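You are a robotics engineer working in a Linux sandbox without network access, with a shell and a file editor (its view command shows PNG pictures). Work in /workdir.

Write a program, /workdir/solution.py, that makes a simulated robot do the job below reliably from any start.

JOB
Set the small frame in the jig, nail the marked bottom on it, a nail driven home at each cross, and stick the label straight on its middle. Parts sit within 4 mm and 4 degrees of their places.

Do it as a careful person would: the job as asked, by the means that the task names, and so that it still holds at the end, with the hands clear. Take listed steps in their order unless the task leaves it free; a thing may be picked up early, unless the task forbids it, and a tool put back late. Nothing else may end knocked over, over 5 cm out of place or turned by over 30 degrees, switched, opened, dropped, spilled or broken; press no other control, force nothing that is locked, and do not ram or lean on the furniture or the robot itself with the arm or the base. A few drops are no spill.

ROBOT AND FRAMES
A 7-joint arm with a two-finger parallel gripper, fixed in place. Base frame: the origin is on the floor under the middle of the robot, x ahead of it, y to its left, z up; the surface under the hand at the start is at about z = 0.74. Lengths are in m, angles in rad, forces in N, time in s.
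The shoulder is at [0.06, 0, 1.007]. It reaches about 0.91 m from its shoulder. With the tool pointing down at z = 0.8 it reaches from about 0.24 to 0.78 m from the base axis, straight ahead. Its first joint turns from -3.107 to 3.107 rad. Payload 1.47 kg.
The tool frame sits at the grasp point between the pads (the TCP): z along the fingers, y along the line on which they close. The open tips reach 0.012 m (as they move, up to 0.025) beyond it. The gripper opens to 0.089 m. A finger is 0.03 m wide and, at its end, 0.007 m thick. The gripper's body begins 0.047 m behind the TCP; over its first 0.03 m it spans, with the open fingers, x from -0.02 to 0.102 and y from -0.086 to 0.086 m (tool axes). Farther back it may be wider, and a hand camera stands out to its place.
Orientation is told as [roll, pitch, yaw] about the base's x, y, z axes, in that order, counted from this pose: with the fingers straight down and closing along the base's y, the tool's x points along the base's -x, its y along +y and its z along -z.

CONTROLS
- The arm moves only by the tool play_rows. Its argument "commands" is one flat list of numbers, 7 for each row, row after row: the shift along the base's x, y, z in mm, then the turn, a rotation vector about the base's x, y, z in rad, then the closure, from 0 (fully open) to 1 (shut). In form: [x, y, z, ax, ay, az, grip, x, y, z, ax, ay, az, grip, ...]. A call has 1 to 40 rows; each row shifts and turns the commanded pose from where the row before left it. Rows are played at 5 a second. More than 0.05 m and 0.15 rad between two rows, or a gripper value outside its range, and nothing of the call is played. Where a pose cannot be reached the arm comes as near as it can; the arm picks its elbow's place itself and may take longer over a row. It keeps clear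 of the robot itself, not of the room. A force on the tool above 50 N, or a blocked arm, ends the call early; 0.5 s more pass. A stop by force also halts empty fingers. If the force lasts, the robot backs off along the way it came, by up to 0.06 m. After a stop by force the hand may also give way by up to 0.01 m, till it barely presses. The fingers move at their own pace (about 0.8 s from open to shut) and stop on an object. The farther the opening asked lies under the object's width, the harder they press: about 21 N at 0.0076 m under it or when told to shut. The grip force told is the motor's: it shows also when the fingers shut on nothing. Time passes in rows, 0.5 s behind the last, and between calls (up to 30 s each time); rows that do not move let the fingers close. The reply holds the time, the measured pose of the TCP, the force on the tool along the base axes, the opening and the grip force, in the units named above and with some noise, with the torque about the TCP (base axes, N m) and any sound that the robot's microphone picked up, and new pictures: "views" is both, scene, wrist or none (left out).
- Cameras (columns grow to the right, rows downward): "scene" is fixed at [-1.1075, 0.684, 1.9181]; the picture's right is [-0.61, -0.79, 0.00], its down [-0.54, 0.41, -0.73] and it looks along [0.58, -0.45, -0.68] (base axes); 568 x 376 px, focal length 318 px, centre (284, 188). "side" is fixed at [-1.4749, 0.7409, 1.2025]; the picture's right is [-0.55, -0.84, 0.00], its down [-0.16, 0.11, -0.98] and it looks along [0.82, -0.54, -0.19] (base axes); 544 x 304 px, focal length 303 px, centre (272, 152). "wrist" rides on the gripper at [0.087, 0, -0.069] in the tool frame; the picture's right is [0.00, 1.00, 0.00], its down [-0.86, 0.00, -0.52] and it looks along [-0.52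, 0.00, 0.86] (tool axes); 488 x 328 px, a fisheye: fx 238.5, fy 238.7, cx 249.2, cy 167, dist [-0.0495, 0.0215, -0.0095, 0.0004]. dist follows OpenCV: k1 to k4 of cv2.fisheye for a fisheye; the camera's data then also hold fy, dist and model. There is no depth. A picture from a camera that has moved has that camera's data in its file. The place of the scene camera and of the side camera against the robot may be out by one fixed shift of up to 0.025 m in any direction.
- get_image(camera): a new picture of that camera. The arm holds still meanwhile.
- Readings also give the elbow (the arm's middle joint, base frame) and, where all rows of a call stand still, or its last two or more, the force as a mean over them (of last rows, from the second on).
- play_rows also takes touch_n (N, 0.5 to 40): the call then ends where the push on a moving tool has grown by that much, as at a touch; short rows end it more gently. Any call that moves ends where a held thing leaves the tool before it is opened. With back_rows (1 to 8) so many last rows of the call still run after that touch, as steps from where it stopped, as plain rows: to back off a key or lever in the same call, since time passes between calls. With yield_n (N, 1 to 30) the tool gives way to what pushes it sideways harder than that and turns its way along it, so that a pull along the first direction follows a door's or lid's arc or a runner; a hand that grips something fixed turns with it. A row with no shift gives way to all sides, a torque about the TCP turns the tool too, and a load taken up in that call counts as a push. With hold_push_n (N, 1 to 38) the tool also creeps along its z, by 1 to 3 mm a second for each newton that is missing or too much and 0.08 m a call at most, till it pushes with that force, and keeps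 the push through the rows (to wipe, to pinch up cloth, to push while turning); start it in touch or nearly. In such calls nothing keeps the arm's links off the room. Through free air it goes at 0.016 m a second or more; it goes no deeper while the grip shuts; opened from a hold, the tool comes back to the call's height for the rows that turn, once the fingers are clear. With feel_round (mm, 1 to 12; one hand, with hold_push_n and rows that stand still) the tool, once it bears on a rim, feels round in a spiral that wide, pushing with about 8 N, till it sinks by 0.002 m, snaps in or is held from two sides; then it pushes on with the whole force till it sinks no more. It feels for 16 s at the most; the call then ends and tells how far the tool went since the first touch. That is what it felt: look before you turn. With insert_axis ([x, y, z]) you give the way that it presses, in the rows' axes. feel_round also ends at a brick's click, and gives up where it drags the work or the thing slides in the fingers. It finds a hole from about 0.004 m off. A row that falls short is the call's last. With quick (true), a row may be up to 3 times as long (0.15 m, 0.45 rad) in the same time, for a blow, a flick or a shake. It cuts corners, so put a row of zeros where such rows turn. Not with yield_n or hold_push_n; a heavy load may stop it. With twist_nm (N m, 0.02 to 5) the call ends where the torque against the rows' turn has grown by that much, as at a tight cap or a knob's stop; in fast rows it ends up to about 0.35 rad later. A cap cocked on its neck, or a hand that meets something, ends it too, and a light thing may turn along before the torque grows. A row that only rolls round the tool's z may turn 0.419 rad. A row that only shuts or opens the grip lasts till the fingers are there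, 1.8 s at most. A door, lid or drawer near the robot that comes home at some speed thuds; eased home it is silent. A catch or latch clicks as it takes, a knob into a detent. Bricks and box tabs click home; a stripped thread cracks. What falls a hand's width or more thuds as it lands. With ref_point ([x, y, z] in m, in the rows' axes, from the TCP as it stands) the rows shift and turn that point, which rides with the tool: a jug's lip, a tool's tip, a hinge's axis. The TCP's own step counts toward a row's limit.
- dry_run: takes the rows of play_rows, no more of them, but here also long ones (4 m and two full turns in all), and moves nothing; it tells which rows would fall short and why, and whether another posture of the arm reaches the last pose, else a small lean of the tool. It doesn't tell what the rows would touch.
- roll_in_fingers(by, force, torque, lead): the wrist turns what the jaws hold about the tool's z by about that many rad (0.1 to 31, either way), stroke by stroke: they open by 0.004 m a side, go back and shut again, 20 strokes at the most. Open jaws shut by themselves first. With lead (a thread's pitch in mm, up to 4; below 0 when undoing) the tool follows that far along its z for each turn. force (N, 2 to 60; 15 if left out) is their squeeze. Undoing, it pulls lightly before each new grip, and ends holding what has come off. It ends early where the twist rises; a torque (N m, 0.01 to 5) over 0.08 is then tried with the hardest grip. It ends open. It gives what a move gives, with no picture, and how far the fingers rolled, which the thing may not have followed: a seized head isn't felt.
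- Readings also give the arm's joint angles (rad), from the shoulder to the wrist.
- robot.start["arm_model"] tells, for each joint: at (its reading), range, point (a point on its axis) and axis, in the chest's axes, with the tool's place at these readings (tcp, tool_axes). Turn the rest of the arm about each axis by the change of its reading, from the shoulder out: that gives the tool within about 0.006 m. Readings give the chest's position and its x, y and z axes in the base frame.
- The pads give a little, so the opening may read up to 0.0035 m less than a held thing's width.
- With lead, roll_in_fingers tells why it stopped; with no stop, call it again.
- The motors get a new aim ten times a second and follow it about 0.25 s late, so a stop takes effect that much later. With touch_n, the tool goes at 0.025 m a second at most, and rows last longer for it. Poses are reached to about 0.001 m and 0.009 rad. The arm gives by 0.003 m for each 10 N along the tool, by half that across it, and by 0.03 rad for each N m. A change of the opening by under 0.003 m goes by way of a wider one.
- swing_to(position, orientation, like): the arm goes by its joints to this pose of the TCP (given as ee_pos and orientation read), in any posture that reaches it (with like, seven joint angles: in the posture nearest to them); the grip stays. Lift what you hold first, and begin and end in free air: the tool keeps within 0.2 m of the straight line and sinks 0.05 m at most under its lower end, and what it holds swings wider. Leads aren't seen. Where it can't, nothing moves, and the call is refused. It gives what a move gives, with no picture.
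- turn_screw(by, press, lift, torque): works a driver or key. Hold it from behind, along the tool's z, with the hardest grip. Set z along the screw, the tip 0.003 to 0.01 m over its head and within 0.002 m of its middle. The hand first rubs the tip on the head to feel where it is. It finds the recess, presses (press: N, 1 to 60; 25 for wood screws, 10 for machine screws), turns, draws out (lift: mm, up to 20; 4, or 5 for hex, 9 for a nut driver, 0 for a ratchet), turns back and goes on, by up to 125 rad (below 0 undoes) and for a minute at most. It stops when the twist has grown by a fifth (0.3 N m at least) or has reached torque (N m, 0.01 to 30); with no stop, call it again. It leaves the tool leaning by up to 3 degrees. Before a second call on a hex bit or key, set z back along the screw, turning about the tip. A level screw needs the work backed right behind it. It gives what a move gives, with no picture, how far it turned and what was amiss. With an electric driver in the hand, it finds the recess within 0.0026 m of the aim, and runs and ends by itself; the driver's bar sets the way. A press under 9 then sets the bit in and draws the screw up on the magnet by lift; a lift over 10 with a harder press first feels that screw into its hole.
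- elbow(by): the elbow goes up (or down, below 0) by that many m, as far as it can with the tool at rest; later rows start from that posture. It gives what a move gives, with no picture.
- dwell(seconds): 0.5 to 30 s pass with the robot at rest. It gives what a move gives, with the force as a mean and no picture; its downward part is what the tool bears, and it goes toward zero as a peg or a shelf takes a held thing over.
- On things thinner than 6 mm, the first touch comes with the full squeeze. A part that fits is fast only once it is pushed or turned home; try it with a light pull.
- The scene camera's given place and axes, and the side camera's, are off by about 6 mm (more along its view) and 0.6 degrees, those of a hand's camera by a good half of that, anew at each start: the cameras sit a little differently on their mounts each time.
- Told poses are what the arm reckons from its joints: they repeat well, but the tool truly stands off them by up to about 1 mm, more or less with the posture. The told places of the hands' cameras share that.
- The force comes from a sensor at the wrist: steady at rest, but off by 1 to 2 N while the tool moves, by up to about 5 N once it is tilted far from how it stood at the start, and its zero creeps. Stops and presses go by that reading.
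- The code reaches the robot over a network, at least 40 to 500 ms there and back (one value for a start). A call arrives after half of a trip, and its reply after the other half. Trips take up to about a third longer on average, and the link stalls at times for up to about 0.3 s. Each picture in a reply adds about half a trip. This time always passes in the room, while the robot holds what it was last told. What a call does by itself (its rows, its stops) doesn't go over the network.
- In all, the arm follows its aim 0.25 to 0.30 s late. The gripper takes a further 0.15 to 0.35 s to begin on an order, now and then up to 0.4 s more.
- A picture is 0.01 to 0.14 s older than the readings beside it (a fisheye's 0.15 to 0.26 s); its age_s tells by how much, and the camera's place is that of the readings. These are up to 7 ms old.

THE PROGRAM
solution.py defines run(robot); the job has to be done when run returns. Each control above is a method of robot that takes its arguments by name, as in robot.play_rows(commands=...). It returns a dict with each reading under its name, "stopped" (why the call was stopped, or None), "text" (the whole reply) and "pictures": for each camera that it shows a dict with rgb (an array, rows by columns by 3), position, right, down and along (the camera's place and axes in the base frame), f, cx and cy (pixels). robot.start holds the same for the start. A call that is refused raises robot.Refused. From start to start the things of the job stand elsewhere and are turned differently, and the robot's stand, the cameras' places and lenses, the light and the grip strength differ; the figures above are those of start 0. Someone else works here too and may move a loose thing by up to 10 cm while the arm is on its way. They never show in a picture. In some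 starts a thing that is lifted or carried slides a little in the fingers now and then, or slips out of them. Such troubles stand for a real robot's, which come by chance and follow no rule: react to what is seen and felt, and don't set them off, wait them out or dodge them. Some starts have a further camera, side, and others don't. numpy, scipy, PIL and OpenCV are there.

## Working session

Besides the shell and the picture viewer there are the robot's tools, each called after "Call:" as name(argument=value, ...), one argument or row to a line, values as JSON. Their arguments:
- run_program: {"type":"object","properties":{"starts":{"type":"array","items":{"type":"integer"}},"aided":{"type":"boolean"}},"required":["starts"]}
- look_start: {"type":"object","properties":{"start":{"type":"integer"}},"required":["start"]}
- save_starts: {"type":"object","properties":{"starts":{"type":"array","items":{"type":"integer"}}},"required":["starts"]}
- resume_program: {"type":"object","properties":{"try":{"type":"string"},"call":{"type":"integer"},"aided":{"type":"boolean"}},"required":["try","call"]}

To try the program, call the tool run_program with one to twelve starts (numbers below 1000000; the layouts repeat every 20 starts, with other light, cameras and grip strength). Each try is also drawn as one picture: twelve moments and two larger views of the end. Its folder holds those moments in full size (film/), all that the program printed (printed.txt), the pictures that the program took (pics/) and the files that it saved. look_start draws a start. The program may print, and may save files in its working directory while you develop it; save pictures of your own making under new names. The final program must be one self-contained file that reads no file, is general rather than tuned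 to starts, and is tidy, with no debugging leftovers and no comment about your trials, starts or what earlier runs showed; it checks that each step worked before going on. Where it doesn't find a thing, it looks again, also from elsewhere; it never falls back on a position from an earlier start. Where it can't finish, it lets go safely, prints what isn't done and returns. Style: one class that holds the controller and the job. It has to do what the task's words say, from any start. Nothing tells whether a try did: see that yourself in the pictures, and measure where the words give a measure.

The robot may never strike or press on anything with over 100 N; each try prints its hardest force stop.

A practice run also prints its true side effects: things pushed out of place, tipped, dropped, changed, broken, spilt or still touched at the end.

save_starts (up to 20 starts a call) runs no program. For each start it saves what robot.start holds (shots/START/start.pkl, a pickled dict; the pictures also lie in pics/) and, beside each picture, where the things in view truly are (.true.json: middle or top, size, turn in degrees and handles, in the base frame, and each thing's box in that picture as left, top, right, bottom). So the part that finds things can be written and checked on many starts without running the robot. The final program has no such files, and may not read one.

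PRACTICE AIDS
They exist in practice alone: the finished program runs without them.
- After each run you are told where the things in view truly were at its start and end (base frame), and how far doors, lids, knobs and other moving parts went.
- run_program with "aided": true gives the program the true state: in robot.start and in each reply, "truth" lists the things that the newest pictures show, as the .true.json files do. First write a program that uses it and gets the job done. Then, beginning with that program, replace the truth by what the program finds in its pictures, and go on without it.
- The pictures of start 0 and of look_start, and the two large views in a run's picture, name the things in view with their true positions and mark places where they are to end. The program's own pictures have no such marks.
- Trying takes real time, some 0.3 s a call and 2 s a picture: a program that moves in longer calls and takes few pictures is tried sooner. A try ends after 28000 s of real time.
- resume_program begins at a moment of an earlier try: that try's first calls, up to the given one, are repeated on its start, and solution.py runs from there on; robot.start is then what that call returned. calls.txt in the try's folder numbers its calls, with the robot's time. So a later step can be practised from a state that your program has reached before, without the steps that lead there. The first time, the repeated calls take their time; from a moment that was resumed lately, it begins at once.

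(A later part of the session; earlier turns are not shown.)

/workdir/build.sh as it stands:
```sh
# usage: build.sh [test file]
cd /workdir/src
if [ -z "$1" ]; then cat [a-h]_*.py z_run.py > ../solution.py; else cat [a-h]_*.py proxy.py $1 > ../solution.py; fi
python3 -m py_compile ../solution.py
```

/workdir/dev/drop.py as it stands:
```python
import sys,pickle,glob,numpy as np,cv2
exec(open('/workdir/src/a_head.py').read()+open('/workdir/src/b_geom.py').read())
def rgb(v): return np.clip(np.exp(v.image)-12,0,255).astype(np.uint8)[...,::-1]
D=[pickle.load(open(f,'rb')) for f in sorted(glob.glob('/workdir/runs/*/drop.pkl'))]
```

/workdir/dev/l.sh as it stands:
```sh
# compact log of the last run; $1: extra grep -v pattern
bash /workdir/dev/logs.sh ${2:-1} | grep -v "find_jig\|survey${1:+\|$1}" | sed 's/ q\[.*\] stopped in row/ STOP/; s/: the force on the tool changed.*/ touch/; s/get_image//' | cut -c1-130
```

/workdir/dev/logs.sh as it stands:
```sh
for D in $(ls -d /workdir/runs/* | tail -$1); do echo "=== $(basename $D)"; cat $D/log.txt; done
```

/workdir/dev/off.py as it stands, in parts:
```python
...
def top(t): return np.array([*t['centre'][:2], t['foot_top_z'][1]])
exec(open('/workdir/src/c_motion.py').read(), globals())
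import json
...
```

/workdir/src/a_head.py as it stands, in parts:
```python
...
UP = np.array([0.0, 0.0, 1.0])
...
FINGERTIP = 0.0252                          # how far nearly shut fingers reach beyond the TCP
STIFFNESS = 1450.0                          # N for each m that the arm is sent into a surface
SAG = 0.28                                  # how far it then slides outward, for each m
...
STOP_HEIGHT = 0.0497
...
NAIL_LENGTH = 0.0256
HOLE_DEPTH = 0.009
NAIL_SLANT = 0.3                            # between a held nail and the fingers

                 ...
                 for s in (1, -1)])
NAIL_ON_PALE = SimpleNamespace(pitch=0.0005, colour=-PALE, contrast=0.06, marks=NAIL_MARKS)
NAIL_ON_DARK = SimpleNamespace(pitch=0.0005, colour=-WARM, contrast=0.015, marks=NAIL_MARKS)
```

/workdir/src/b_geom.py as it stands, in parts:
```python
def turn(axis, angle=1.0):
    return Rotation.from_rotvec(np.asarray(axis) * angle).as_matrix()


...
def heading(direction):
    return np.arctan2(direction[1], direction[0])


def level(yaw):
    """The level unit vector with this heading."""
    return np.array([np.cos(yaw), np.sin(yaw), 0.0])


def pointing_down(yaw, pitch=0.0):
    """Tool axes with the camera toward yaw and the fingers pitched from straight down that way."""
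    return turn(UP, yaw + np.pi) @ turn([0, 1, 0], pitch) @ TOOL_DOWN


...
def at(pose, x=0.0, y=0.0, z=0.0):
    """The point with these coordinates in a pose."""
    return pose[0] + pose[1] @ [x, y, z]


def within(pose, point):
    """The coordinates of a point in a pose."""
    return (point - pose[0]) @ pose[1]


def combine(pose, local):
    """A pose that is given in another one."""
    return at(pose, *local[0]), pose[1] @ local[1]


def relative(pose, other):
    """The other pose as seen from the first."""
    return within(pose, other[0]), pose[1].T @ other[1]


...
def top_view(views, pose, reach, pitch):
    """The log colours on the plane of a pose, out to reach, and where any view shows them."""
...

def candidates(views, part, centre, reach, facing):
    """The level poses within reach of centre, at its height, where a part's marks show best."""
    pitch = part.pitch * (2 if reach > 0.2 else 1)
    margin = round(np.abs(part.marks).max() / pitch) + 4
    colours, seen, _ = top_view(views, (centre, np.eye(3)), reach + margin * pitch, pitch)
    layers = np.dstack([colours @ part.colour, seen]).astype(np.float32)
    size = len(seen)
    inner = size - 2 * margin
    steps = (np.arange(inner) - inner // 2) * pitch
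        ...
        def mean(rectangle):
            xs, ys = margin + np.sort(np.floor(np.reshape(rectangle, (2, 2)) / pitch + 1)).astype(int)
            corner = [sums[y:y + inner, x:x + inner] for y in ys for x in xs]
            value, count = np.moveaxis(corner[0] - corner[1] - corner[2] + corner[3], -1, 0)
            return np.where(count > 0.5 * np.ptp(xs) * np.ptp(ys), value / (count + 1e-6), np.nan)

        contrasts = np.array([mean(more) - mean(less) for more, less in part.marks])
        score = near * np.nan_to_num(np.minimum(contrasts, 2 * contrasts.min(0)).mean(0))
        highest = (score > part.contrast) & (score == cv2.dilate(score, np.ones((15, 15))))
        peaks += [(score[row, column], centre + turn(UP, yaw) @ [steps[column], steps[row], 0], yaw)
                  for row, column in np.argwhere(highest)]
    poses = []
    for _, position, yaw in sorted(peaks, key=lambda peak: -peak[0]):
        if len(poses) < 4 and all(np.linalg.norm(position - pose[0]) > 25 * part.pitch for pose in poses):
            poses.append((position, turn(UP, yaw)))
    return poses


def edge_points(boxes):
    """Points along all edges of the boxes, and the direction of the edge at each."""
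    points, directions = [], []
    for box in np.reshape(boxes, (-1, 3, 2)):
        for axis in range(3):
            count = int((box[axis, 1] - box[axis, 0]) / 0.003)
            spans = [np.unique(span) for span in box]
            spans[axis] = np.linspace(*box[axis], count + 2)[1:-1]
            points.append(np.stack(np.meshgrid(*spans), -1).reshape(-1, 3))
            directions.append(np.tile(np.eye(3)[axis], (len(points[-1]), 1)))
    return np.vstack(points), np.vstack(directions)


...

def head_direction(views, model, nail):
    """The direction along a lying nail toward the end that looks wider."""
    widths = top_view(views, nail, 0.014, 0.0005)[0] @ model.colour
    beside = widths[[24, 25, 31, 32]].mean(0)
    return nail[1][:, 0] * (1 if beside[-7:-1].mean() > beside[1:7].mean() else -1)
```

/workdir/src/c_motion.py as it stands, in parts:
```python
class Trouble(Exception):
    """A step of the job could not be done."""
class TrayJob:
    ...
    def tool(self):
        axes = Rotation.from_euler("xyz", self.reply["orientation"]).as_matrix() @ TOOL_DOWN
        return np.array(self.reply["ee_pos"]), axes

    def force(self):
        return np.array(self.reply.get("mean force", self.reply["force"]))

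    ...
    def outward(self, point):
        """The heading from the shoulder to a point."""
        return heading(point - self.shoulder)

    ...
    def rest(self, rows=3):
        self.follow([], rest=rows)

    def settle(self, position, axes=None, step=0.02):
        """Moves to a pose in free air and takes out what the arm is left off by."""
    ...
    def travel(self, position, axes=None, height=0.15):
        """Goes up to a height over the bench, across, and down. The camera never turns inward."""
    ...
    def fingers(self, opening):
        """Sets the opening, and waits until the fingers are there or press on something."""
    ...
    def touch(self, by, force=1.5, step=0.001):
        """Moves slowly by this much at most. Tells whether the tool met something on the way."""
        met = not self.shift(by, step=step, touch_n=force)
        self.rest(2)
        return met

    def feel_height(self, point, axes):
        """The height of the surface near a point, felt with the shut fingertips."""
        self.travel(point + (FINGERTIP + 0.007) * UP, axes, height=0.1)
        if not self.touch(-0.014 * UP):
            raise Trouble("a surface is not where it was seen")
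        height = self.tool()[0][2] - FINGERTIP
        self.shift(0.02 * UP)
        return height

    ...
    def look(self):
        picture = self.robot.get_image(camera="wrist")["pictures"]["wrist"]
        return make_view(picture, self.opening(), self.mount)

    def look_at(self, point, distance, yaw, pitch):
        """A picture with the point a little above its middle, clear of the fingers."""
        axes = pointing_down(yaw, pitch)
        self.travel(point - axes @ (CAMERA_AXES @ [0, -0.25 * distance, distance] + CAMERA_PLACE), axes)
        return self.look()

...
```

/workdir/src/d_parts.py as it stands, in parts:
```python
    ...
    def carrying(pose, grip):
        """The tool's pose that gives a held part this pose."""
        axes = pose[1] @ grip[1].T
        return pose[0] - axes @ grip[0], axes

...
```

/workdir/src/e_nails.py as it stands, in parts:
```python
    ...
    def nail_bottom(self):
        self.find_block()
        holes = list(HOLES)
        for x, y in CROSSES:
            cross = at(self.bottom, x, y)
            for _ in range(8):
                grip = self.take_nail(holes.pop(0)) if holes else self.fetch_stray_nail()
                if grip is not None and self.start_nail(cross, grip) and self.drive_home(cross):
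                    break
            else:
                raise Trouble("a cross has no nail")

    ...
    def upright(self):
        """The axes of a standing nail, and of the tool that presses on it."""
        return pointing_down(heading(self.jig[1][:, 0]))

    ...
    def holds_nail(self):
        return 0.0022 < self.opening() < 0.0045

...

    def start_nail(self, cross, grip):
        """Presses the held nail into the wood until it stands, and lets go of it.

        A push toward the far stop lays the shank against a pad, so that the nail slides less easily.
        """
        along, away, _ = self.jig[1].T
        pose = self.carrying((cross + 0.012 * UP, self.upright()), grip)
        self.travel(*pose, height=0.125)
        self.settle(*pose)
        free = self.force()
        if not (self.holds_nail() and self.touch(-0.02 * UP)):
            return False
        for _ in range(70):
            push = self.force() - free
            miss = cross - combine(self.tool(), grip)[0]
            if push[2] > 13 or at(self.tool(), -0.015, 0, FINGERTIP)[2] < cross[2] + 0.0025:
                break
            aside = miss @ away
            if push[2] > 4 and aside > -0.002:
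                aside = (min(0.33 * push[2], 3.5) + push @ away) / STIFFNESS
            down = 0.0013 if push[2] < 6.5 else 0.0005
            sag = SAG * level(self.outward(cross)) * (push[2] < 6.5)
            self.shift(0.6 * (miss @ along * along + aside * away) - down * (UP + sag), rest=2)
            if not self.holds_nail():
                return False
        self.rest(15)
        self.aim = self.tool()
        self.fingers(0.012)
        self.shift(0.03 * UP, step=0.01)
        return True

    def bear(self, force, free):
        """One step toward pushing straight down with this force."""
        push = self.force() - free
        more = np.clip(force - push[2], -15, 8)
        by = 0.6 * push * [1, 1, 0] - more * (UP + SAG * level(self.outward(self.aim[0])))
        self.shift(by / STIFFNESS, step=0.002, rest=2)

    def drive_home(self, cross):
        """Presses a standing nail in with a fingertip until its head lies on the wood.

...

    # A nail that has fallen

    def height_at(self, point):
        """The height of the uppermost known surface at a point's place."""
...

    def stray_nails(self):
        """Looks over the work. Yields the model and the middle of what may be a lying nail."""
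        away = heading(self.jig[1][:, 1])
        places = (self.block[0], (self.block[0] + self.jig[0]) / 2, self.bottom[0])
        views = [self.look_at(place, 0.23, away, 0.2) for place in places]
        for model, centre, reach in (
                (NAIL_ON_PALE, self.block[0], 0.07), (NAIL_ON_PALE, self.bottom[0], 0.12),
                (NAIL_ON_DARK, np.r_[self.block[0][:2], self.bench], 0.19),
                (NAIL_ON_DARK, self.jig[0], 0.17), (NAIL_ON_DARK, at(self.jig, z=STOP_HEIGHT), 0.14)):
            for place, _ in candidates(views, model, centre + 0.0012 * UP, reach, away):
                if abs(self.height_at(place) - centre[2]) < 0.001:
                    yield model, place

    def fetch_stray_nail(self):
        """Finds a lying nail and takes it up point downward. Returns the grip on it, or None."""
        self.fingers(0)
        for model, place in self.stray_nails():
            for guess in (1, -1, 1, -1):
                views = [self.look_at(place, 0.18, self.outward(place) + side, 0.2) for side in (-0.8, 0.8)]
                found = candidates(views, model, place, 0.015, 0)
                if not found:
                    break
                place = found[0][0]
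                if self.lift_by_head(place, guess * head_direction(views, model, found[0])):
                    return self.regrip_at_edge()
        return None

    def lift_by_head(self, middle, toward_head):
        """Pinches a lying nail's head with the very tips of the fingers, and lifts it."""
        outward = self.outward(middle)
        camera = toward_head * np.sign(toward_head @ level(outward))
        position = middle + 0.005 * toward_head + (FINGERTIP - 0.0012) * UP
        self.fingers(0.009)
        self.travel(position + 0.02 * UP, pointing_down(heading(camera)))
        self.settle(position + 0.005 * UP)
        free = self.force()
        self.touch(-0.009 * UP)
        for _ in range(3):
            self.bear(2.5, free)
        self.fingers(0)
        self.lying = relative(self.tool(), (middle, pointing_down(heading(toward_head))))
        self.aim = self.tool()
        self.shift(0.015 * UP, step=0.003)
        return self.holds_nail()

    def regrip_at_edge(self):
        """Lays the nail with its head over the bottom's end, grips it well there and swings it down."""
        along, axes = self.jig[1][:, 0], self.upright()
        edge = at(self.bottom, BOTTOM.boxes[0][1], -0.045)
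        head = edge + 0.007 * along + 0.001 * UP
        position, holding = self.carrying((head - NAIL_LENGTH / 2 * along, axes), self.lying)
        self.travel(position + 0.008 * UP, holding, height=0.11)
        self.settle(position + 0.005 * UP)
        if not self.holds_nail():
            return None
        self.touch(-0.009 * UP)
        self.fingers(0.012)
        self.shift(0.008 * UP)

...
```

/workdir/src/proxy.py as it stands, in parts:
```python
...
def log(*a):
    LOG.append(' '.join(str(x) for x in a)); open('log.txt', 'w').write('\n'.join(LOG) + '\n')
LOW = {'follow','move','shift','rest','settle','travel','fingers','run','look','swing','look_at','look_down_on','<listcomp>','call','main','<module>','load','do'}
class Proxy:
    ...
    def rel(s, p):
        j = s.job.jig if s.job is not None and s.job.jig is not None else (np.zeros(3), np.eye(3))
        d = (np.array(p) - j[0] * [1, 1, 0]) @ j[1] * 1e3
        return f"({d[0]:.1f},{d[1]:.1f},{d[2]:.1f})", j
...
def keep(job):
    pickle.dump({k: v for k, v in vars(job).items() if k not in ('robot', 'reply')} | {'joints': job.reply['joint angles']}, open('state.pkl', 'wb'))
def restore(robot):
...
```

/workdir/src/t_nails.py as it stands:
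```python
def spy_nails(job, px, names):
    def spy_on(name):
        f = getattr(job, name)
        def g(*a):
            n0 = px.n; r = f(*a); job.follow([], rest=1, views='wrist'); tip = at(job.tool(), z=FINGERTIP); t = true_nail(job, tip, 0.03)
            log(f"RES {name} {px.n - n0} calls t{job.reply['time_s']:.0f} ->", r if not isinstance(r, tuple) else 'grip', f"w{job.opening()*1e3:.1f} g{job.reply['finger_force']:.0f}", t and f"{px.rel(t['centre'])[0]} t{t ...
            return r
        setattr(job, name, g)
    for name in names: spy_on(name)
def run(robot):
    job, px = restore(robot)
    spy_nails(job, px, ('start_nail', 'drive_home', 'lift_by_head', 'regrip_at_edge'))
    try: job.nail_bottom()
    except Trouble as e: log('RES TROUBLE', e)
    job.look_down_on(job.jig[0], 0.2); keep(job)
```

```bash
cd /workdir && grep -v "   fit\|   search" runs/078*/log.txt | sed 's/ q\[.*\] stopped in row/ STOP/; s/: the force on the tool changed.*/ touch/; s/get_image//; s/<g//; s/<nail_bottom//' | cut -c1-120 | sed -n '11,32p;44,62p'; echo;  grep -v "   fit\|   search" runs/084*/log.txt | sed 's/ q\[.*\] stopped in row/ STOP/; s/: the force on the tool changed.*/ touch/; s/get_image//; s/<g//; s/<nail_bottom//; s/<fetch_stray_nail//' | cut -c1-140 | grep -A40 "t1032 -> True" | head -42
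```

```text
11 touch t216 T(-79.3,55.4,843.8) F(-0.1,0.2,0.7) w3.1 g17 STOP 12 touch
12 touch t217 T(-79.3,55.4,843.8) F(0.0,-0.0,0.4) w3.1 g17 n(-82.2,55.0,817.0)t0z0.804
13  t218 T(-78.7,55.0,843.7) F(-0.5,0.3,1.8) w3.1 g17 n(-81.5,55.7,817.0)t1z0.804
14  t219 T(-78.8,55.4,843.5) F(0.4,-0.3,4.8) w3.1 g17 n(-81.5,55.7,817.0)t1z0.804
15  t220 T(-79.0,55.8,843.5) F(-0.1,-0.1,5.9) w3.1 g17 n(-81.5,55.7,817.0)t1z0.804
16  t221 T(-79.3,56.5,843.4) F(0.1,-1.7,8.5) w3.1 g18 n(-82.2,56.4,817.0)t2z0.804
17  t223 T(-79.6,56.6,842.1) F(-0.2,-2.6,8.9) w3.1 g17 n(-82.2,56.4,817.0)t3z0.804
18  t224 T(-79.5,56.8,841.6) F(-0.4,-2.8,9.6) w3.1 g17 n(-82.2,56.4,817.0)t3z0.804
19  t225 T(-78.9,57.2,841.0) F(-1.0,-2.6,9.5) w3.1 g17 n(-81.5,57.1,817.0)t2z0.804
20  t226 T(-78.8,57.4,841.0) F(-0.4,-2.9,10.4) w3.1 g17 n(-81.5,57.1,817.0)t2z0.804
21  t227 T(-78.1,57.4,840.1) F(-0.5,-3.1,10.6) w3.1 g17 n(-81.5,57.1,817.0)t2z0.804
22  t228 T(-77.9,57.6,840.1) F(-0.4,-2.8,10.3) w3.1 g17 n(-81.5,57.1,817.0)t2z0.804
23  t230 T(-78.0,57.9,838.9) F(0.5,-3.6,10.7) w3.1 g17 n(-81.5,57.1,816.0)t2z0.802
24  t231 T(-78.0,58.1,838.8) F(0.6,-3.1,9.5) w3.1 g17 n(-81.5,57.1,815.0)t2z0.802
25  t232 T(-78.4,59.1,838.1) F(0.6,-4.1,9.4) w3.1 g18 n(-81.5,58.5,816.0)t2z0.802
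26  t233 T(-78.4,59.1,838.0) F(-0.1,-4.4,8.8) w3.1 g18 n(-81.5,58.5,816.0)t2z0.802
27  t234 T(-78.0,60.6,837.7) F(-0.6,-3.1,7.9) w3.1 g16 n(-81.5,59.9,817.0)t2z0.804
28  t236 T(-78.1,61.6,837.6) F(0.2,-3.0,8.2) w3.1 g17 n(-81.5,61.3,817.0)t2z0.804
29  t237 T(-78.0,62.5,837.7) F(0.2,-3.0,7.8) w3.1 g17 n(-81.5,61.3,817.0)t1z0.804
30  t238 T(-77.1,59.8,837.7) F(-0.6,2.0,6.6) w3.1 g17 n(-80.8,60.6,817.0)t3z0.804
31  t240 T(-77.0,59.5,837.8) F(-0.0,-0.1,0.0) w19.9 g0 n(-67.4,61.3,805.0)t88z0.803
32  t241 T(-77.0,59.5,838.0) F(-0.0,-0.1,-0.3) w19.9 g0 n(-67.4,64.1,803.0)t86z0.8
44 touch t260 T(3.5,56.1,844.3) F(0.1,-0.3,0.3) w3.1 g17 STOP 11 touch
45 touch t260 T(3.5,56.1,844.3) F(0.0,-0.2,0.1) w3.1 g17 n(1.2,56.3,817.0)t1z0.804
46  t262 T(3.5,55.3,844.1) F(0.1,0.2,1.6) w3.1 g17 n(0.5,55.6,817.0)t2z0.804
47  t263 T(3.5,55.1,844.0) F(0.4,0.3,4.8) w3.1 g17 n(0.5,55.6,817.0)t2z0.804
48  t264 T(3.0,55.7,843.9) F(0.3,-0.3,6.2) w3.1 g17 n(0.5,55.6,817.0)t1z0.804
49  t265 T(1.6,56.1,843.4) F(-0.4,-0.3,7.8) w3.1 g17 n(-0.2,56.3,817.0)t4z0.804
50  t266 T(2.5,57.0,841.8) F(-1.0,-2.1,8.3) w3.1 g18 n(-0.2,56.3,817.0)t4z0.804
51  t268 T(2.9,57.1,841.0) F(-0.8,-3.2,9.5) w3.1 g17 n(0.5,57.0,817.0)t3z0.804
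52  t269 T(2.9,57.3,841.0) F(-0.6,-3.0,9.4) w3.1 g17 n(0.5,57.0,817.0)t3z0.804
53  t270 T(2.8,57.5,840.6) F(-0.5,-3.7,10.0) w3.1 g17 n(0.5,57.0,817.0)t3z0.804
54  t271 T(3.1,57.5,840.3) F(-1.2,-3.7,10.3) w3.1 g17 n(0.5,57.0,817.0)t3z0.804
55  t272 T(3.2,57.5,840.3) F(-1.2,-3.4,10.1) w3.1 g16 n(0.5,57.0,817.0)t3z0.804
56  t273 T(3.1,57.8,840.2) F(-0.6,-3.8,10.7) w3.1 g17 n(0.5,57.0,817.0)t3z0.804
57  t275 T(3.4,57.9,838.7) F(-1.0,-3.7,10.2) w3.1 g17 n(0.5,57.0,816.0)t2z0.802
58  t276 T(3.4,57.9,838.6) F(-0.5,-3.4,9.3) w3.1 g17 n(0.5,57.0,816.0)t2z0.802
59  t277 T(3.3,58.1,838.4) F(-0.2,-5.0,10.1) w3.1 g17 n(0.5,57.0,815.0)t3z0.802
60  t278 T(3.5,58.6,837.7) F(-0.3,-5.5,9.7) w3.1 g18 n(1.2,57.7,816.0)t3z0.802
61  t279 T(3.5,58.7,837.5) F(-0.2,-7.0,9.9) w3.1 g17 n(0.5,58.4,816.0)t3z0.802
62  t280 T(3.6,61.4,836.9) F(-0.4,-4.1,8.6) w3.1 g17 n(0.5,61.2,817.0)t2z0.804

RES lift_by_head 13 calls t1032 -> True w3.5 g18 (12.5,56.3,820.0) t88 [0.817, 0.823] hand[ 2.4  0.1 24. ]
609 regrip_at_edge t1034 T(104.8,-43.7,836.7) F(-0.4,0.3,-0.7) w3.1 g17 n(102.2,-43.6,813.0)t88z0.81
610 regrip_at_edge t1035 T(104.6,-43.2,833.6) F(-0.4,0.3,-0.5) w3.1 g17 n(102.2,-43.6,810.0)t88z0.807
611 touch<regrip_at_edge t1037 T(104.7,-43.4,829.4) F(-0.4,0.5,-0.3) w3.1 g18 STOP 7 touch
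612 touch<regrip_at_edge t1038 T(104.8,-43.5,829.4) F(-0.2,0.3,-0.2) w3.1 g18 n(102.2,-43.6,805.0)t88z0.803
613 regrip_at_edge t1039 T(104.7,-43.3,829.8) F(-0.2,0.5,0.2) w11.7 g0 n(102.2,-43.6,805.0)t90z0.802
614 regrip_at_edge t1040 T(104.8,-43.4,829.8) F(-0.1,0.8,0.7) w11.7 g0 n(102.2,-43.6,805.0)t90z0.802
615 regrip_at_edge t1040 T(104.6,-44.0,836.8) F(-0.6,0.3,-0.6) w12.1 g0 n(102.2,-43.6,805.0)t90z0.802
616 regrip_at_edge t1046 T(122.3,-43.6,843.4) F(-0.4,0.1,-0.4) w12.1 g0 n(102.2,-43.6,805.0)t90z0.802
617 regrip_at_edge t1048 T(122.2,-43.8,833.3) F(-0.3,0.4,-0.5) w12.1 g0 n(102.2,-43.6,805.0)t90z0.802
618 regrip_at_edge t1050 T(122.3,-43.3,820.1) F(0.1,-1.8,3.7) w11.3 g0 n(102.2,-43.6,805.0)t90z0.802
619 regrip_at_edge t1051 T(122.2,-43.1,820.1) F(0.2,-2.1,6.7) w11.3 g0 n(102.2,-43.6,805.0)t90z0.802
620 regrip_at_edge t1052 T(122.3,-41.4,819.6) F(0.1,0.7,5.0) w3.1 g17 n(101.5,-42.9,805.0)t91z0.803
621 regrip_at_edge t1053 T(122.3,-41.4,819.6) F(0.0,2.5,4.1) w3.1 g17 n(101.5,-42.9,805.0)t91z0.803
622 regrip_at_edge t1054 T(122.0,-45.0,825.4) F(-0.4,0.1,-0.1) w3.1 g17 n(101.5,-45.7,811.0)t92z0.809
623 regrip_at_edge t1057 T(125.5,-44.2,832.3) F(-0.4,0.2,-0.3) w3.1 g17 n(123.4,-45.0,807.0)t40z0.795
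624 regrip_at_edge t1061 T(111.9,-44.4,833.3) F(0.2,0.3,-0.3) w3.1 g18 n(107.8,-45.0,805.0)t9z0.792
625 regrip_at_edge t1062 T(116.4,-44.8,838.1) F(-0.1,0.1,-0.5) w3.1 g18 n(112.1,-45.0,810.0)t9z0.797
626 g t1062 T(116.5,-44.7,838.2) F(-0.1,0.2,-0.5) w3.1 g17 n(112.1,-45.0,810.0)t9z0.797
RES regrip_at_edge 18 calls t1062 -> grip w3.1 g17 (112.1,-45.0,810.0) t9 [0.797, 0.823] hand[-12.7   0.4  25.6]
627 start_nail t1064 T(5.3,-53.3,856.7) F(-0.2,0.2,-0.4) w3.1 g17 n(1.1,-54.0,829.0)t9z0.815
628 start_nail t1066 T(5.4,-53.3,856.8) F(-0.0,0.2,-0.2) w3.1 g17 n(1.1,-54.0,829.0)t9z0.816
629 touch<start_nail t1069 T(5.6,-53.1,844.9) F(-0.1,0.3,-0.2) w3.1 g17 STOP 15 touch
630 touch<start_nail t1070 T(5.6,-53.1,844.9) F(-0.1,0.3,-0.1) w3.1 g17 n(1.8,-53.3,817.0)t9z0.804
631 start_nail t1071 T(5.6,-53.8,844.9) F(0.3,0.6,1.9) w3.1 g17 n(1.1,-54.0,817.0)t9z0.804
632 start_nail t1072 T(5.5,-54.0,844.8) F(0.6,0.3,4.0) w3.1 g17 n(1.1,-54.0,817.0)t9z0.804
633 start_nail t1074 T(5.2,-53.1,844.6) F(1.0,-0.1,6.9) w3.1 g16 n(1.1,-54.0,817.0)t9z0.803
634 start_nail t1075 T(5.3,-52.6,844.5) F(0.3,-1.4,7.4) w3.1 g17 n(1.8,-53.3,817.0)t10z0.803
635 start_nail t1076 T(5.3,-52.6,844.5) F(0.3,-1.4,7.4) w3.1 g17 n(1.8,-53.3,817.0)t10z0.803
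636 start_nail t1077 T(5.7,-52.3,844.2) F(0.6,-2.5,9.4) w3.1 g17 n(1.1,-52.6,817.0)t10z0.803
637 start_nail t1078 T(5.7,-52.1,844.2) F(0.6,-2.4,9.3) w3.1 g17 n(1.1,-52.6,817.0)t10z0.803
638 start_nail t1079 T(6.0,-51.9,843.0) F(1.4,-3.0,10.0) w3.1 g17 n(1.1,-52.6,816.0)t12z0.803
639 start_nail t1080 T(6.1,-51.9,843.0) F(1.6,-2.8,10.1) w3.1 g17 n(1.1,-52.6,816.0)t12z0.803
640 start_nail t1082 T(5.5,-51.6,841.8) F(2.4,-3.3,10.1) w3.1 g17 n(1.1,-52.6,815.0)t11z0.802
641 start_nail t1083 T(5.2,-52.3,840.7) F(1.1,-1.0,8.2) w3.1 g17 n(1.1,-52.6,817.0)t11z0.803
642 start_nail t1084 T(5.2,-52.0,840.6) F(1.3,-1.8,8.5) w3.1 g17 n(1.1,-52.6,817.0)t11z0.803
643 start_nail t1085 T(5.2,-51.8,840.6) F(1.6,-2.8,10.4) w3.1 g17 n(1.1,-52.6,817.0)t11z0.803
644 start_nail t1086 T(5.2,-51.6,840.5) F(1.5,-2.6,10.4) w3.1 g18 n(1.1,-52.6,817.0)t11z0.803
645 start_nail t1088 T(5.3,-51.8,840.0) F(1.6,-1.9,10.9) w3.1 g17 n(1.1,-52.6,815.0)t12z0.802
646 start_nail t1089 T(5.9,-52.9,838.6) F(1.4,0.2,8.6) w3.1 g17 n(1.8,-53.3,816.0)t13z0.803
647 start_nail t1090 T(5.8,-52.3,838.2) F(1.3,-1.2,9.0) w3.1 g17 n(1.1,-52.6,815.0)t14z0.802
```

```bash
cd /workdir && grep "lift_by_head" runs/084*/log.txt | grep "touch<" | grep -v STOP | cut -c1-130; cat >> dev/drop.py <<'E'
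SCORES=[]
src=open('/workdir/src/b_geom.py').read()
i=src.index('def candidates'); j=src.index('def edge_points')
exec(src[i:j].replace("            poses.append((position, turn(UP, yaw)))\n","            poses.append((position, turn(UP, yaw))); SCORES.append(_)\n"))
E
python3 - <<'E'
exec(open('/workdir/dev/drop.py').read())
for d in D:
    J=d['jig']; print('---')
    for name,c,r,part,vs,ext in (('board',(0,0,0.0532),0.12,NAIL_ON_PALE,[0,1,2],(105,60)),('block',(0.245,-0.025,0.0192),0.07,NAIL_ON_PALE,[0,1,2],(60,35)),('plate',(0,0,0.0012),0.17,NAIL_ON_DARK,[0,1,2],(999,999)),('bench',(0.23,-0.02,-0.0108),0.15,NAIL_ON_DARK,[0,1,2],(999,999))):
        SCORES.clear(); ps=candidates([d['after'][k] for k in vs],part,at(J,*c),r,0)
        print(name,[(tuple(np.round(within(J,p[0])[:2]*1e3).astype(int).tolist()),round(float(s),3)) for p,s in zip(ps,SCORES)])
    for t,vs in d['close']:
        c=np.array(t['centre']); part=NAIL_ON_PALE if c[2]>0.76 else NAIL_ON_DARK; SCORES.clear()
        ps=candidates(vs,part,c,0.015,0); p=ps[0]
        print('close',np.round((p[0]-c)*1e3,1),round((np.degrees(heading(p[1][:,0]))-t['yaw'])%180-90),np.round(SCORES,3), np.round(head_direction(vs,part,p)@J[1],1))
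E
```

```text
464 touch<lift_by_head t830 T(-105.9,-4.0,829.8) F(-0.4,-0.3,0.1) w8.2 g0 q[ 0.93  0.6   0.39  1.66 -0.26  0.92  0.53] stopped in 
465 touch<lift_by_head t832 T(-105.9,-4.0,829.8) F(-0.5,0.0,-0.2) w8.2 g0
481 touch<lift_by_head t855 T(-104.7,-13.4,829.6) F(-0.4,-0.1,-0.2) w8.2 g0 q[ 0.98  0.56  0.34  1.71 -0.23  0.91  0.46] stopped i
482 touch<lift_by_head t856 T(-104.7,-13.4,829.6) F(-0.4,0.1,-0.2) w8.2 g0
498 touch<lift_by_head t879 T(-106.3,0.4,829.6) F(-0.5,0.5,-0.1) w8.2 g0 q[ 1.03  0.6   0.27  1.64 -0.19  0.93  0.43] stopped in r
499 touch<lift_by_head t880 T(-106.4,0.5,829.6) F(-0.6,0.2,-0.4) w8.2 g0
515 touch<lift_by_head t903 T(-103.5,-11.4,829.8) F(-0.5,0.1,-0.2) w8.2 g0 q[ 1.05  0.56  0.24  1.7  -0.16  0.9   0.42] stopped in
516 touch<lift_by_head t904 T(-103.5,-11.3,829.8) F(-0.3,0.1,-0.1) w8.2 g0
532 touch<lift_by_head t926 T(-106.6,34.5,829.9) F(-0.3,0.4,-0.1) w8.2 g0 q[ 1.09  0.7   0.18  1.46 -0.14  1.    0.62] stopped in 
533 touch<lift_by_head t928 T(-106.7,34.6,829.9) F(-0.3,0.4,-0.2) w8.2 g0
549 touch<lift_by_head t951 T(-105.0,44.1,829.4) F(-0.5,0.5,-0.1) w8.2 g0 q[ 1.1   0.72  0.16  1.42 -0.13  1.01  0.61] stopped in 
550 touch<lift_by_head t952 T(-105.0,44.1,829.4) F(-0.5,0.6,0.0) w8.2 g0
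566 touch<lift_by_head t975 T(-106.1,34.3,829.6) F(-0.2,0.1,0.3) w8.2 g0 q[ 1.12  0.69  0.15  1.47 -0.12  0.99  0.61] stopped in r
567 touch<lift_by_head t976 T(-106.2,34.3,829.6) F(-0.2,0.1,-0.2) w8.2 g0
583 touch<lift_by_head t999 T(-105.7,43.5,829.7) F(-0.3,0.0,0.0) w8.2 g0 q[ 1.14  0.72  0.1   1.42 -0.08  1.    0.59] stopped in r
584 touch<lift_by_head t1000 T(-105.8,43.5,829.7) F(-0.2,0.3,-0.3) w8.2 g0
600 touch<lift_by_head t1022 T(15.1,56.7,829.7) F(-0.1,-0.1,0.0) w8.2 g0 q[ 0.84  0.63  0.24  1.58 -0.17  0.96 -1.17] stopped in r
601 touch<lift_by_head t1023 T(15.1,56.7,829.7) F(-0.2,0.3,0.0) w8.2 g0 n(12.5,56.3,805.0)t88z0.802 n(-3.0,74.7,803.0)t90z0.801
685 touch<lift_by_head t1159 T(-5.4,80.7,827.9) F(-0.6,0.3,0.2) w8.2 g0 q[ 0.96  0.72  0.13  1.42 -0.1   1.    0.05] stopped in ro
686 touch<lift_by_head t1160 T(-5.5,80.7,827.9) F(-0.5,0.2,-0.0) w8.2 g0 n(-3.0,74.7,803.0)t90z0.801
---
board [((107, 12), 0.319), ((107, -12), 0.264), ((-6, -13), 0.258), ((107, 28), 0.247)]
block [((259, -29), 0.255), ((274, 13), 0.204), ((239, 35), 0.204), ((222, 35), 0.2)]
plate [((104, -74), 0.121), ((87, -20), 0.03), ((-10, -21), 0.025), ((87, 49), 0.025)]
bench [((101, -77), 0.099), ((226, -107), 0.079), ((236, -170), 0.066), ((238, 54), 0.064)]
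close [-0.6  0.3  0. ] -1 [0.409] [-0.5 -0.9  0. ]
close [0.2 1.1 0. ] 0 [0.129] [-0.1  1.   0. ]
---
board [((106, -9), 0.317), ((-7, 14), 0.259), ((107, 9), 0.233), ((106, 39), 0.192)]
block [((253, -38), 0.28), ((286, 14), 0.22), ((237, 14), 0.185), ((230, 35), 0.184)]
plate [((-7, 13), 0.06), ((155, -7), 0.058), ((152, -61), 0.052), ((87, -21), 0.032)]
bench [((151, -63), 0.077), ((154, -7), 0.063), ((215, -84), 0.057), ((237, -170), 0.05)]
close [0.3 2.5 0. ] 0 [0.254] [ 0.5 -0.9  0. ]
close [ 0.  -1.6  0. ] -1 [0.373] [ 0.5 -0.9  0. ]
close [1.2 1.  0. ] -2 [0.112] [0.4 0.9 0. ]
---
board [((-6, -13), 0.222), ((107, -21), 0.183), ((108, 14), 0.172), ((108, 1), 0.169)]
block [((275, 14), 0.24), ((234, -36), 0.221), ((213, 14), 0.186), ((236, 14), 0.18)]
plate [((121, -89), 0.087), ((156, -5), 0.045), ((87, 49), 0.026), ((87, -16), 0.025)]
bench [((234, -107), 0.062), ((155, -5), 0.056), ((118, -94), 0.05), ((225, -42), 0.033)]
close [-1.3  0.5  0. ] -1 [0.328] [-0.4 -0.9  0. ]
close [0. 0. 0.] -3 [0.355] [-0.7 -0.7  0. ]
close [0.6 0.9 0. ] 0 [0.114 0.015] [0.3 1.  0. ]
---
board [((106, -9), 0.392), ((106, 11), 0.345), ((106, 28), 0.295), ((46, 1), 0.263)]
block [((251, -38), 0.313), ((273, 14), 0.242), ((274, 35), 0.227), ((236, 35), 0.225)]
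plate [((112, -71), 0.109), ((154, -8), 0.065), ((-87, 76), 0.055), ((85, -19), 0.047)]
bench [((109, -74), 0.104), ((222, -73), 0.075), ((153, -7), 0.07), ((224, -168), 0.063)]
close [0.7 0.9 0. ] 6 [0.274] [ 1.  -0.2  0. ]
close [ 2.2 -1.2  0. ] 2 [0.125] [-0.2  1.   0. ]
```

```bash
cd /workdir && python3 - <<'E'
s=open('src/e_nails.py').read()
i=s.index("    def start_nail"); j=s.index("    # A nail that has fallen")
s=s[:i]+'''    def start_nail(self, cross, grip):
        """Presses the held nail into the wood and lets go. Returns where its head stands, or None.

        A push toward the far stop lays the shank against a pad, so that the nail slides less easily.
        """
        along, away, _ = self.jig[1].T
        point = cross - 0.001 * away
        pose = self.carrying((point + 0.012 * UP, turn(along, -NAIL_LEAN) @ self.upright()), grip)
        self.travel(*pose, height=0.122)
        self.settle(*pose)
        self.unloaded = self.force()
        if not (self.holds_nail() and self.touch(-0.02 * UP)):
            return None

        def held():
            position, axes = combine(self.tool(), grip)
            return position + axes[:, 2] * (point - position)[2] / axes[2, 2]

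        def press(down, aside):
            keep = (self.push() - STIFFNESS * (point - held())) @ along
            self.bear(down * UP - aside * away + keep * along)

        for _ in range(70):
            down = self.push()[2]
            clear = at(self.tool(), -0.015, 0, FINGERTIP)[2] - cross[2]
            if down > 13 or clear < 0.0025 or not self.holds_nail():
                break
            press(down + (1.9 if down < 6.5 else 0.75), min(NAIL_SHEAR * down, 3.3) * (down > 4))
        self.rest(25)
        before = held()
        for down in (6, 3, 2.5, 2.5, 2.5):
            press(down, 2.3)
        stands = abs((held() - before) @ away) < 0.002 and self.push() @ away < -1.5
        log("RES   test", f"{(held() - before) @ away * 1e3:.1f} {self.push() @ away:.1f} {self.push()[2]:.1f} clear {clear*1e3:.1f}")
        if not self.holds_nail():
            return None
        if stands:
            press(2.5, 0)
            press(2.5, 0)
        else:
            self.shift(0.008 * UP)
            self.travel(self.tool()[0] + (self.bottom[0] - cross) * 0.8, height=0.1)
        head = held() + NAIL_LENGTH * (UP + NAIL_LEAN * away)
        self.fingers(0.012)
        self.shift(0.03 * UP, step=0.01)
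        return head if stands else None

    def drive_home(self, cross, head):
        """Presses a standing nail in with a fingertip until its head lies on the wood.

        Tells whether a nail stood there.
        """
        away, axes = self.jig[1][:, 1], self.upright()
        self.travel(head + (FINGERTIP + 0.006) * UP, axes, height=0.1)
        self.fingers(0)
        for attempt, side in enumerate((1, -1, 1, -1)):
            self.settle(head + side * OFFSET * away + (FINGERTIP + 0.004) * UP)
            self.unloaded = self.force()
            if not self.touch(-(0.032 if attempt else 0.012) * UP, step=0.002 if attempt else 0.001):
                return False
            heights = [self.tool()[0][2] - FINGERTIP]
            if heights[0] < cross[2] + 0.0016:
                self.shift(0.02 * UP)
                return True
            while len(heights) < 12 or len(heights) < 80 and heights[-5] - heights[-1] > 0.0002:
                self.bear(min(3 * len(heights) ** 1.2, 41) * UP)
                heights.append(self.tool()[0][2] - FINGERTIP)
            for _ in range(3):
                self.bear(np.zeros(3))
            self.shift(0.03 * UP)
        raise Trouble("a nail does not go home")

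'''+s[j:]
s=s.replace("""                if grip is not None and self.start_nail(cross, grip) and self.drive_home(cross):
""","""                head = None if grip is None else self.start_nail(cross, grip)
                if head is not None and self.drive_home(cross, head):
""")
i=s.index("    def stray_nails"); j=s.index("    def regrip_at_edge")
s=s[:i]+'''    def stray_nails(self):
        """Looks over the work. Yields the model and the middle of what may be a lying nail."""
        away = heading(self.jig[1][:, 1])
        places = (self.block[0], (self.block[0] + self.jig[0]) / 2, self.bottom[0])
        views = [self.look_at(place, 0.23, away, 0.2) for place in places]
        for model, centre, reach in (
                (NAIL_ON_PALE, self.bottom[0], 0.12), (NAIL_ON_PALE, self.block[0], 0.07),
                (NAIL_ON_DARK, np.r_[places[1][:2], self.bench] + 0.09 * self.jig[1][:, 0], 0.19),
                (NAIL_ON_DARK, self.jig[0], 0.17), (NAIL_ON_DARK, at(self.jig, z=STOP_HEIGHT), 0.14)):
            for nail in candidates(views, model, centre + NAIL_RADIUS * UP, reach, away, 16):
                if all(abs(self.height_at(at(nail, 0, y)) - centre[2]) < 0.001 for y in (-0.003, 0.003)):
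                    yield model, nail[0]

    def fetch_stray_nail(self):
        """Finds a lying nail and takes it up point downward. Returns the grip on it, or None."""
        self.fingers(0)
        for model, place in self.stray_nails():
            for guess in (1, -1, 1, -1):
                views = [self.look_at(place, 0.18, self.outward(place) + side, 0.2) for side in (-0.8, 0.8)]
                nail = lying_nail(views, model, place)
                log("RES   stray", self.robot.rel(place)[0], nail and self.robot.rel(nail[0])[0])
                if nail is None:
                    break
                place = nail[0]
                grip = self.lift_by_head(place, guess * nail[1][:, 0])
                if grip is not None:
                    return self.regrip_at_edge(grip)
        return None

    def lift_by_head(self, middle, toward_head):
        """Pinches a lying nail's head with the very tips of the fingers. Returns the grip, or None."""
        camera = toward_head * np.sign(toward_head @ level(self.outward(middle)))
        position = middle + 0.005 * toward_head + (FINGERTIP - NAIL_RADIUS) * UP
        self.fingers(0.009)
        self.travel(position + 0.02 * UP, pointing_down(heading(camera)))
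        self.settle(position + 0.005 * UP)
        self.unloaded = self.force()
        self.touch(-0.009 * UP)
        for _ in range(3):
            self.bear(2.5 * UP)
        self.fingers(0)
        grip = relative(self.tool(), (middle, pointing_down(heading(toward_head))))
        if self.holds_nail():
            self.shift(0.005 * UP, step=0.002, rest=3)
        if not self.holds_nail():
            self.fingers(0.009)
            self.shift(0.02 * UP)
            self.fingers(0)
            return None
        return grip

'''+s[j:]
s=s.replace("def regrip_at_edge(self):","def regrip_at_edge(self, grip):").replace("axes), self.lying)","axes), grip)").replace("BOTTOM.boxes[0][1], -0.045)","BOTTOM.boxes[0][1], -0.049)")
s=s.replace("        self.touch(-0.009 * UP)\n        self.fingers(0.012)\n","        self.touch(-0.009 * UP)\n        self.fingers(0.009)\n")
open('src/e_nails.py','w').write(s)
s=open('src/c_motion.py').read()
s=s.replace('''    def feel_height(''','''    def push(self):
        """The force on the tool, less what it read in free air."""
        return self.force() - self.unloaded

    def bear(self, push):
        """One step toward having the work push on the tool with this force."""
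        more = np.clip(push - self.push(), -15, 8) * [0.5, 0.5, 1]
        sag = SAG * more[2] * level(self.outward(self.aim[0]))
        self.shift(-(more + sag) / STIFFNESS, step=0.002, rest=2)

    def feel_height(''')
open('src/c_motion.py','w').write(s)
s=open('src/b_geom.py').read()
s=s.replace("def candidates(views, part, centre, reach, facing):","def candidates(views, part, centre, reach, facing, count=4):").replace("len(poses) < 4 and","len(poses) < count and")
s=s[:s.index("def head_direction")]+'''def lying_nail(views, model, near):
    """The pose of a nail that each view shows near a point, x toward its wider end, or None."""
    found = [candidates(some, model, near, 0.015, 0) for some in (views, views[:1], views[1:])]
    if not all(found) or any(abs(within(found[0][0], poses[0][0])[1]) > 0.002 for poses in found):
        return None
    nail = found[0][0]
    marks = top_view(views, nail, 0.02, 0.0005)[0] @ model.colour
    line, beside = (marks[rows].mean(0) - np.median(marks) for rows in ([39, 40, 41], [36, 37, 43, 44]))
    shift = np.argmax(np.convolve(line - 0.5 * np.median(line[25:55]), np.ones(49), "valid"))
    wider = beside[shift + 43:shift + 49].mean() > beside[shift:shift + 6].mean()
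    return at(nail, (shift - 16) * 0.0005), nail[1] @ turn(UP, 0 if wider else np.pi)
'''
open('src/b_geom.py','w').write(s)
s=open('src/a_head.py').read()
s=s.replace("HOLE_DEPTH = 0.009\n","NAIL_RADIUS = 0.0012\nHOLE_DEPTH = 0.009\nNAIL_LEAN = 0.03\nNAIL_SHEAR = 0.31\nOFFSET = 0.003\n").replace("contrast=0.06, marks=NAIL","contrast=0.12, marks=NAIL").replace("contrast=0.015, marks=NAIL","contrast=0.03, marks=NAIL")
open('src/a_head.py','w').write(s)
s=open('src/proxy.py').read()
s=s.replace("if k not in ('robot', 'reply')}","if k not in ('robot', 'reply') and not callable(v)}").replace("'load','do'}","'load','do','g','bear','press'}")
open('src/proxy.py','w').write(s)
E
sed -i "s/r if not isinstance(r, tuple) else 'grip'/r if r is None or isinstance(r, bool) else 'ok'/" src/t_nails.py; bash build.sh t_nails.py; python3 - <<'E'
exec(open('/workdir/dev/drop.py').read())
for d in D:
    J=d['jig']
    for t,vs in d['close']:
        c=np.array(t['centre']); part=NAIL_ON_PALE if c[2]>0.76 else NAIL_ON_DARK
        p=lying_nail(vs,part,c)
        print('close',p and (np.round(within(p,c)*1e3,1),np.round(p[1][:,0]@J[1],1)))
E
```

```text
close (array([-0.5,  0.5,  0. ]), array([-0.5, -0.9,  0. ]))
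close (array([-1.5, -0.5,  0. ]), array([-0.1,  1. ,  0. ]))
close (array([-2. , -0.5,  0. ]), array([-0.5,  0.9,  0. ]))
close (array([-0.5, -0.5,  0. ]), array([ 0.5, -0.9,  0. ]))
close (array([-1.5, -0.5,  0. ]), array([0.4, 0.9, 0. ]))
close (array([-1.,  1.,  0.]), array([-0.4, -0.9,  0. ]))
close (array([0., 0., 0.]), array([-0.7, -0.7,  0. ]))
close (array([-1. , -0.5,  0. ]), array([0.3, 1. , 0. ]))
close (array([0. , 0.5, 0. ]), array([-1. ,  0.2,  0. ]))
close (array([-1.5,  1.5,  0. ]), array([-0.2,  1. ,  0. ]))
```

Call:
resume_program(
  try="070_start260",
  call=121,
  aided=true,
)

```text
start 260: the program crashed; ended at 195 s after 0 calls; force stops 0; side effects: none; picture: runs/085_start260/film.png
truly, at the start (base frame, m): small frame middle [0.034, 0.636, 0.763], turned -62.0 degrees; marked bottom middle [0.154, 0.748, 0.788], turned -45.0 degrees; paper label middle [0.655, 0.373, 0.816], turned -27.0 degrees; peen hammer middle [0.436, 0.17, 0.788], turned -45.0 degrees
truly, at the end (base frame, m): small frame middle [0.324, 0.494, 0.775], turned -45.0 degrees; marked bottom middle [0.324, 0.494, 0.801], turned -45.0 degrees; paper label middle [0.655, 0.373, 0.816], turned -27.0 degrees; peen hammer middle [0.436, 0.17, 0.788], turned -45.0 degrees; label feeder middle [0.679, 0.42, 0.777], turned -27.0 degrees
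Traceback (most recent call last):
  File "solution.py", line 1025, in run
    job, px = restore(robot)
              ~~~~~~~^^^^^^^
  File "solution.py", line 1012, in restore
    s = pickle.load(open(f, 'rb'))
EOFError: Ran out of input
```

```bash
cd /workdir && bash dev/logs.sh 1 | grep "RES\|===" | cut -c1-420
```

```text
=== 085_start260
cat: /workdir/runs/085_start260/log.txt: No such file or directory
```

```bash
cd /workdir && rm -f runs/084_start260/state.pkl; python3 - <<'E'
s=open('src/b_geom.py').read()
s=s.replace("""    return at(nail, (shift - 16) * 0.0005), nail[1] @ turn(UP, 0 if wider else np.pi)
""","""    return at(nail, (shift - (17.5 if wider else 14.5)) * 0.0005), nail[1] @ turn(UP, 0 if wider else np.pi)
""")
open('src/b_geom.py','w').write(s)
E
bash build.sh t_nails.py; ls runs/*/state.pkl
```

```text
runs/070_start11/state.pkl
runs/070_start12/state.pkl
runs/070_start260/state.pkl
runs/070_start5/state.pkl
```

Call:
resume_program(
  try="070_start260",
  call=121,
  aided=true,
)

```text
start 260: the program ran to its end; ended at 901 s after 512 calls; force stops 0; side effects: none; picture: runs/086_start260/film.png
truly, at the start (base frame, m): small frame middle [0.034, 0.636, 0.763], turned -62.0 degrees; marked bottom middle [0.154, 0.748, 0.788], turned -45.0 degrees; paper label middle [0.655, 0.373, 0.816], turned -27.0 degrees; peen hammer middle [0.436, 0.17, 0.788], turned -45.0 degrees
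truly, at the end (base frame, m): small frame middle [0.325, 0.493, 0.775], turned -45.0 degrees; marked bottom middle [0.325, 0.493, 0.801], turned -45.0 degrees; wire nail middle [0.415, 0.486, 0.805], turned -148.0 degrees; wire nail middle [0.495, 0.258, 0.774], turned -45.0 degrees; wire nail middle [0.305, 0.589, 0.792], turned -45.0 degrees; wire nail middle [0.333, 0.516, 0.805], turned 3.0 degrees; paper label middle [0.655, 0.373, 0.816], turned -27.0 degrees; peen hammer middle [0.436, 0.17, 0.788], turned -45.0 degrees; leaflet middle [0.48, 0.782, 0.873], turned -48.0 degrees; label feeder middle [0.679, 0.42, 0.777], turned -27.0 degrees
```

```bash
cd /workdir && bash dev/logs.sh 1 | grep "RES\|===" | cut -c1-420
```

```text
=== 086_start260
RES   test 0.3 -3.5 2.7 clear 2.1
RES start_nail 44 calls t279 -> ok w12.1 g0 (-80.8,56.4,813.0) t4 [0.8, 0.827] hand[-16.4  -1.1  46.8]
RES drive_home 64 calls t365 -> True w0.0 g16 None
RES   test 0.1 -1.4 2.1 clear 1.8
RES start_nail 38 calls t428 -> None w12.1 g0 None
RES   test 0.2 -1.8 2.5 clear 2.5
RES start_nail 43 calls t497 -> ok w12.1 g0 (1.9,57.0,813.0) t3 [0.8, 0.827] hand[-17.6   0.1  46.6]
RES drive_home 62 calls t581 -> True w0.0 g17 None
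RES   test -0.0 -3.2 3.1 clear 2.4
RES start_nail 44 calls t650 -> ok w12.1 g0 (71.9,60.4,805.0) t90 [0.803, 0.807] hand[-30.9  -4.5  50.8]
RES drive_home 7 calls t660 -> False w0.0 g16 None
RES   test -0.0 -2.2 1.7 clear 2.1
RES start_nail 47 calls t732 -> ok w12.1 g0 (82.5,56.9,814.0) t3 [0.801, 0.827] hand[-18.1  -0.7  45.6]
RES TROUBLE a nail does not go home
```

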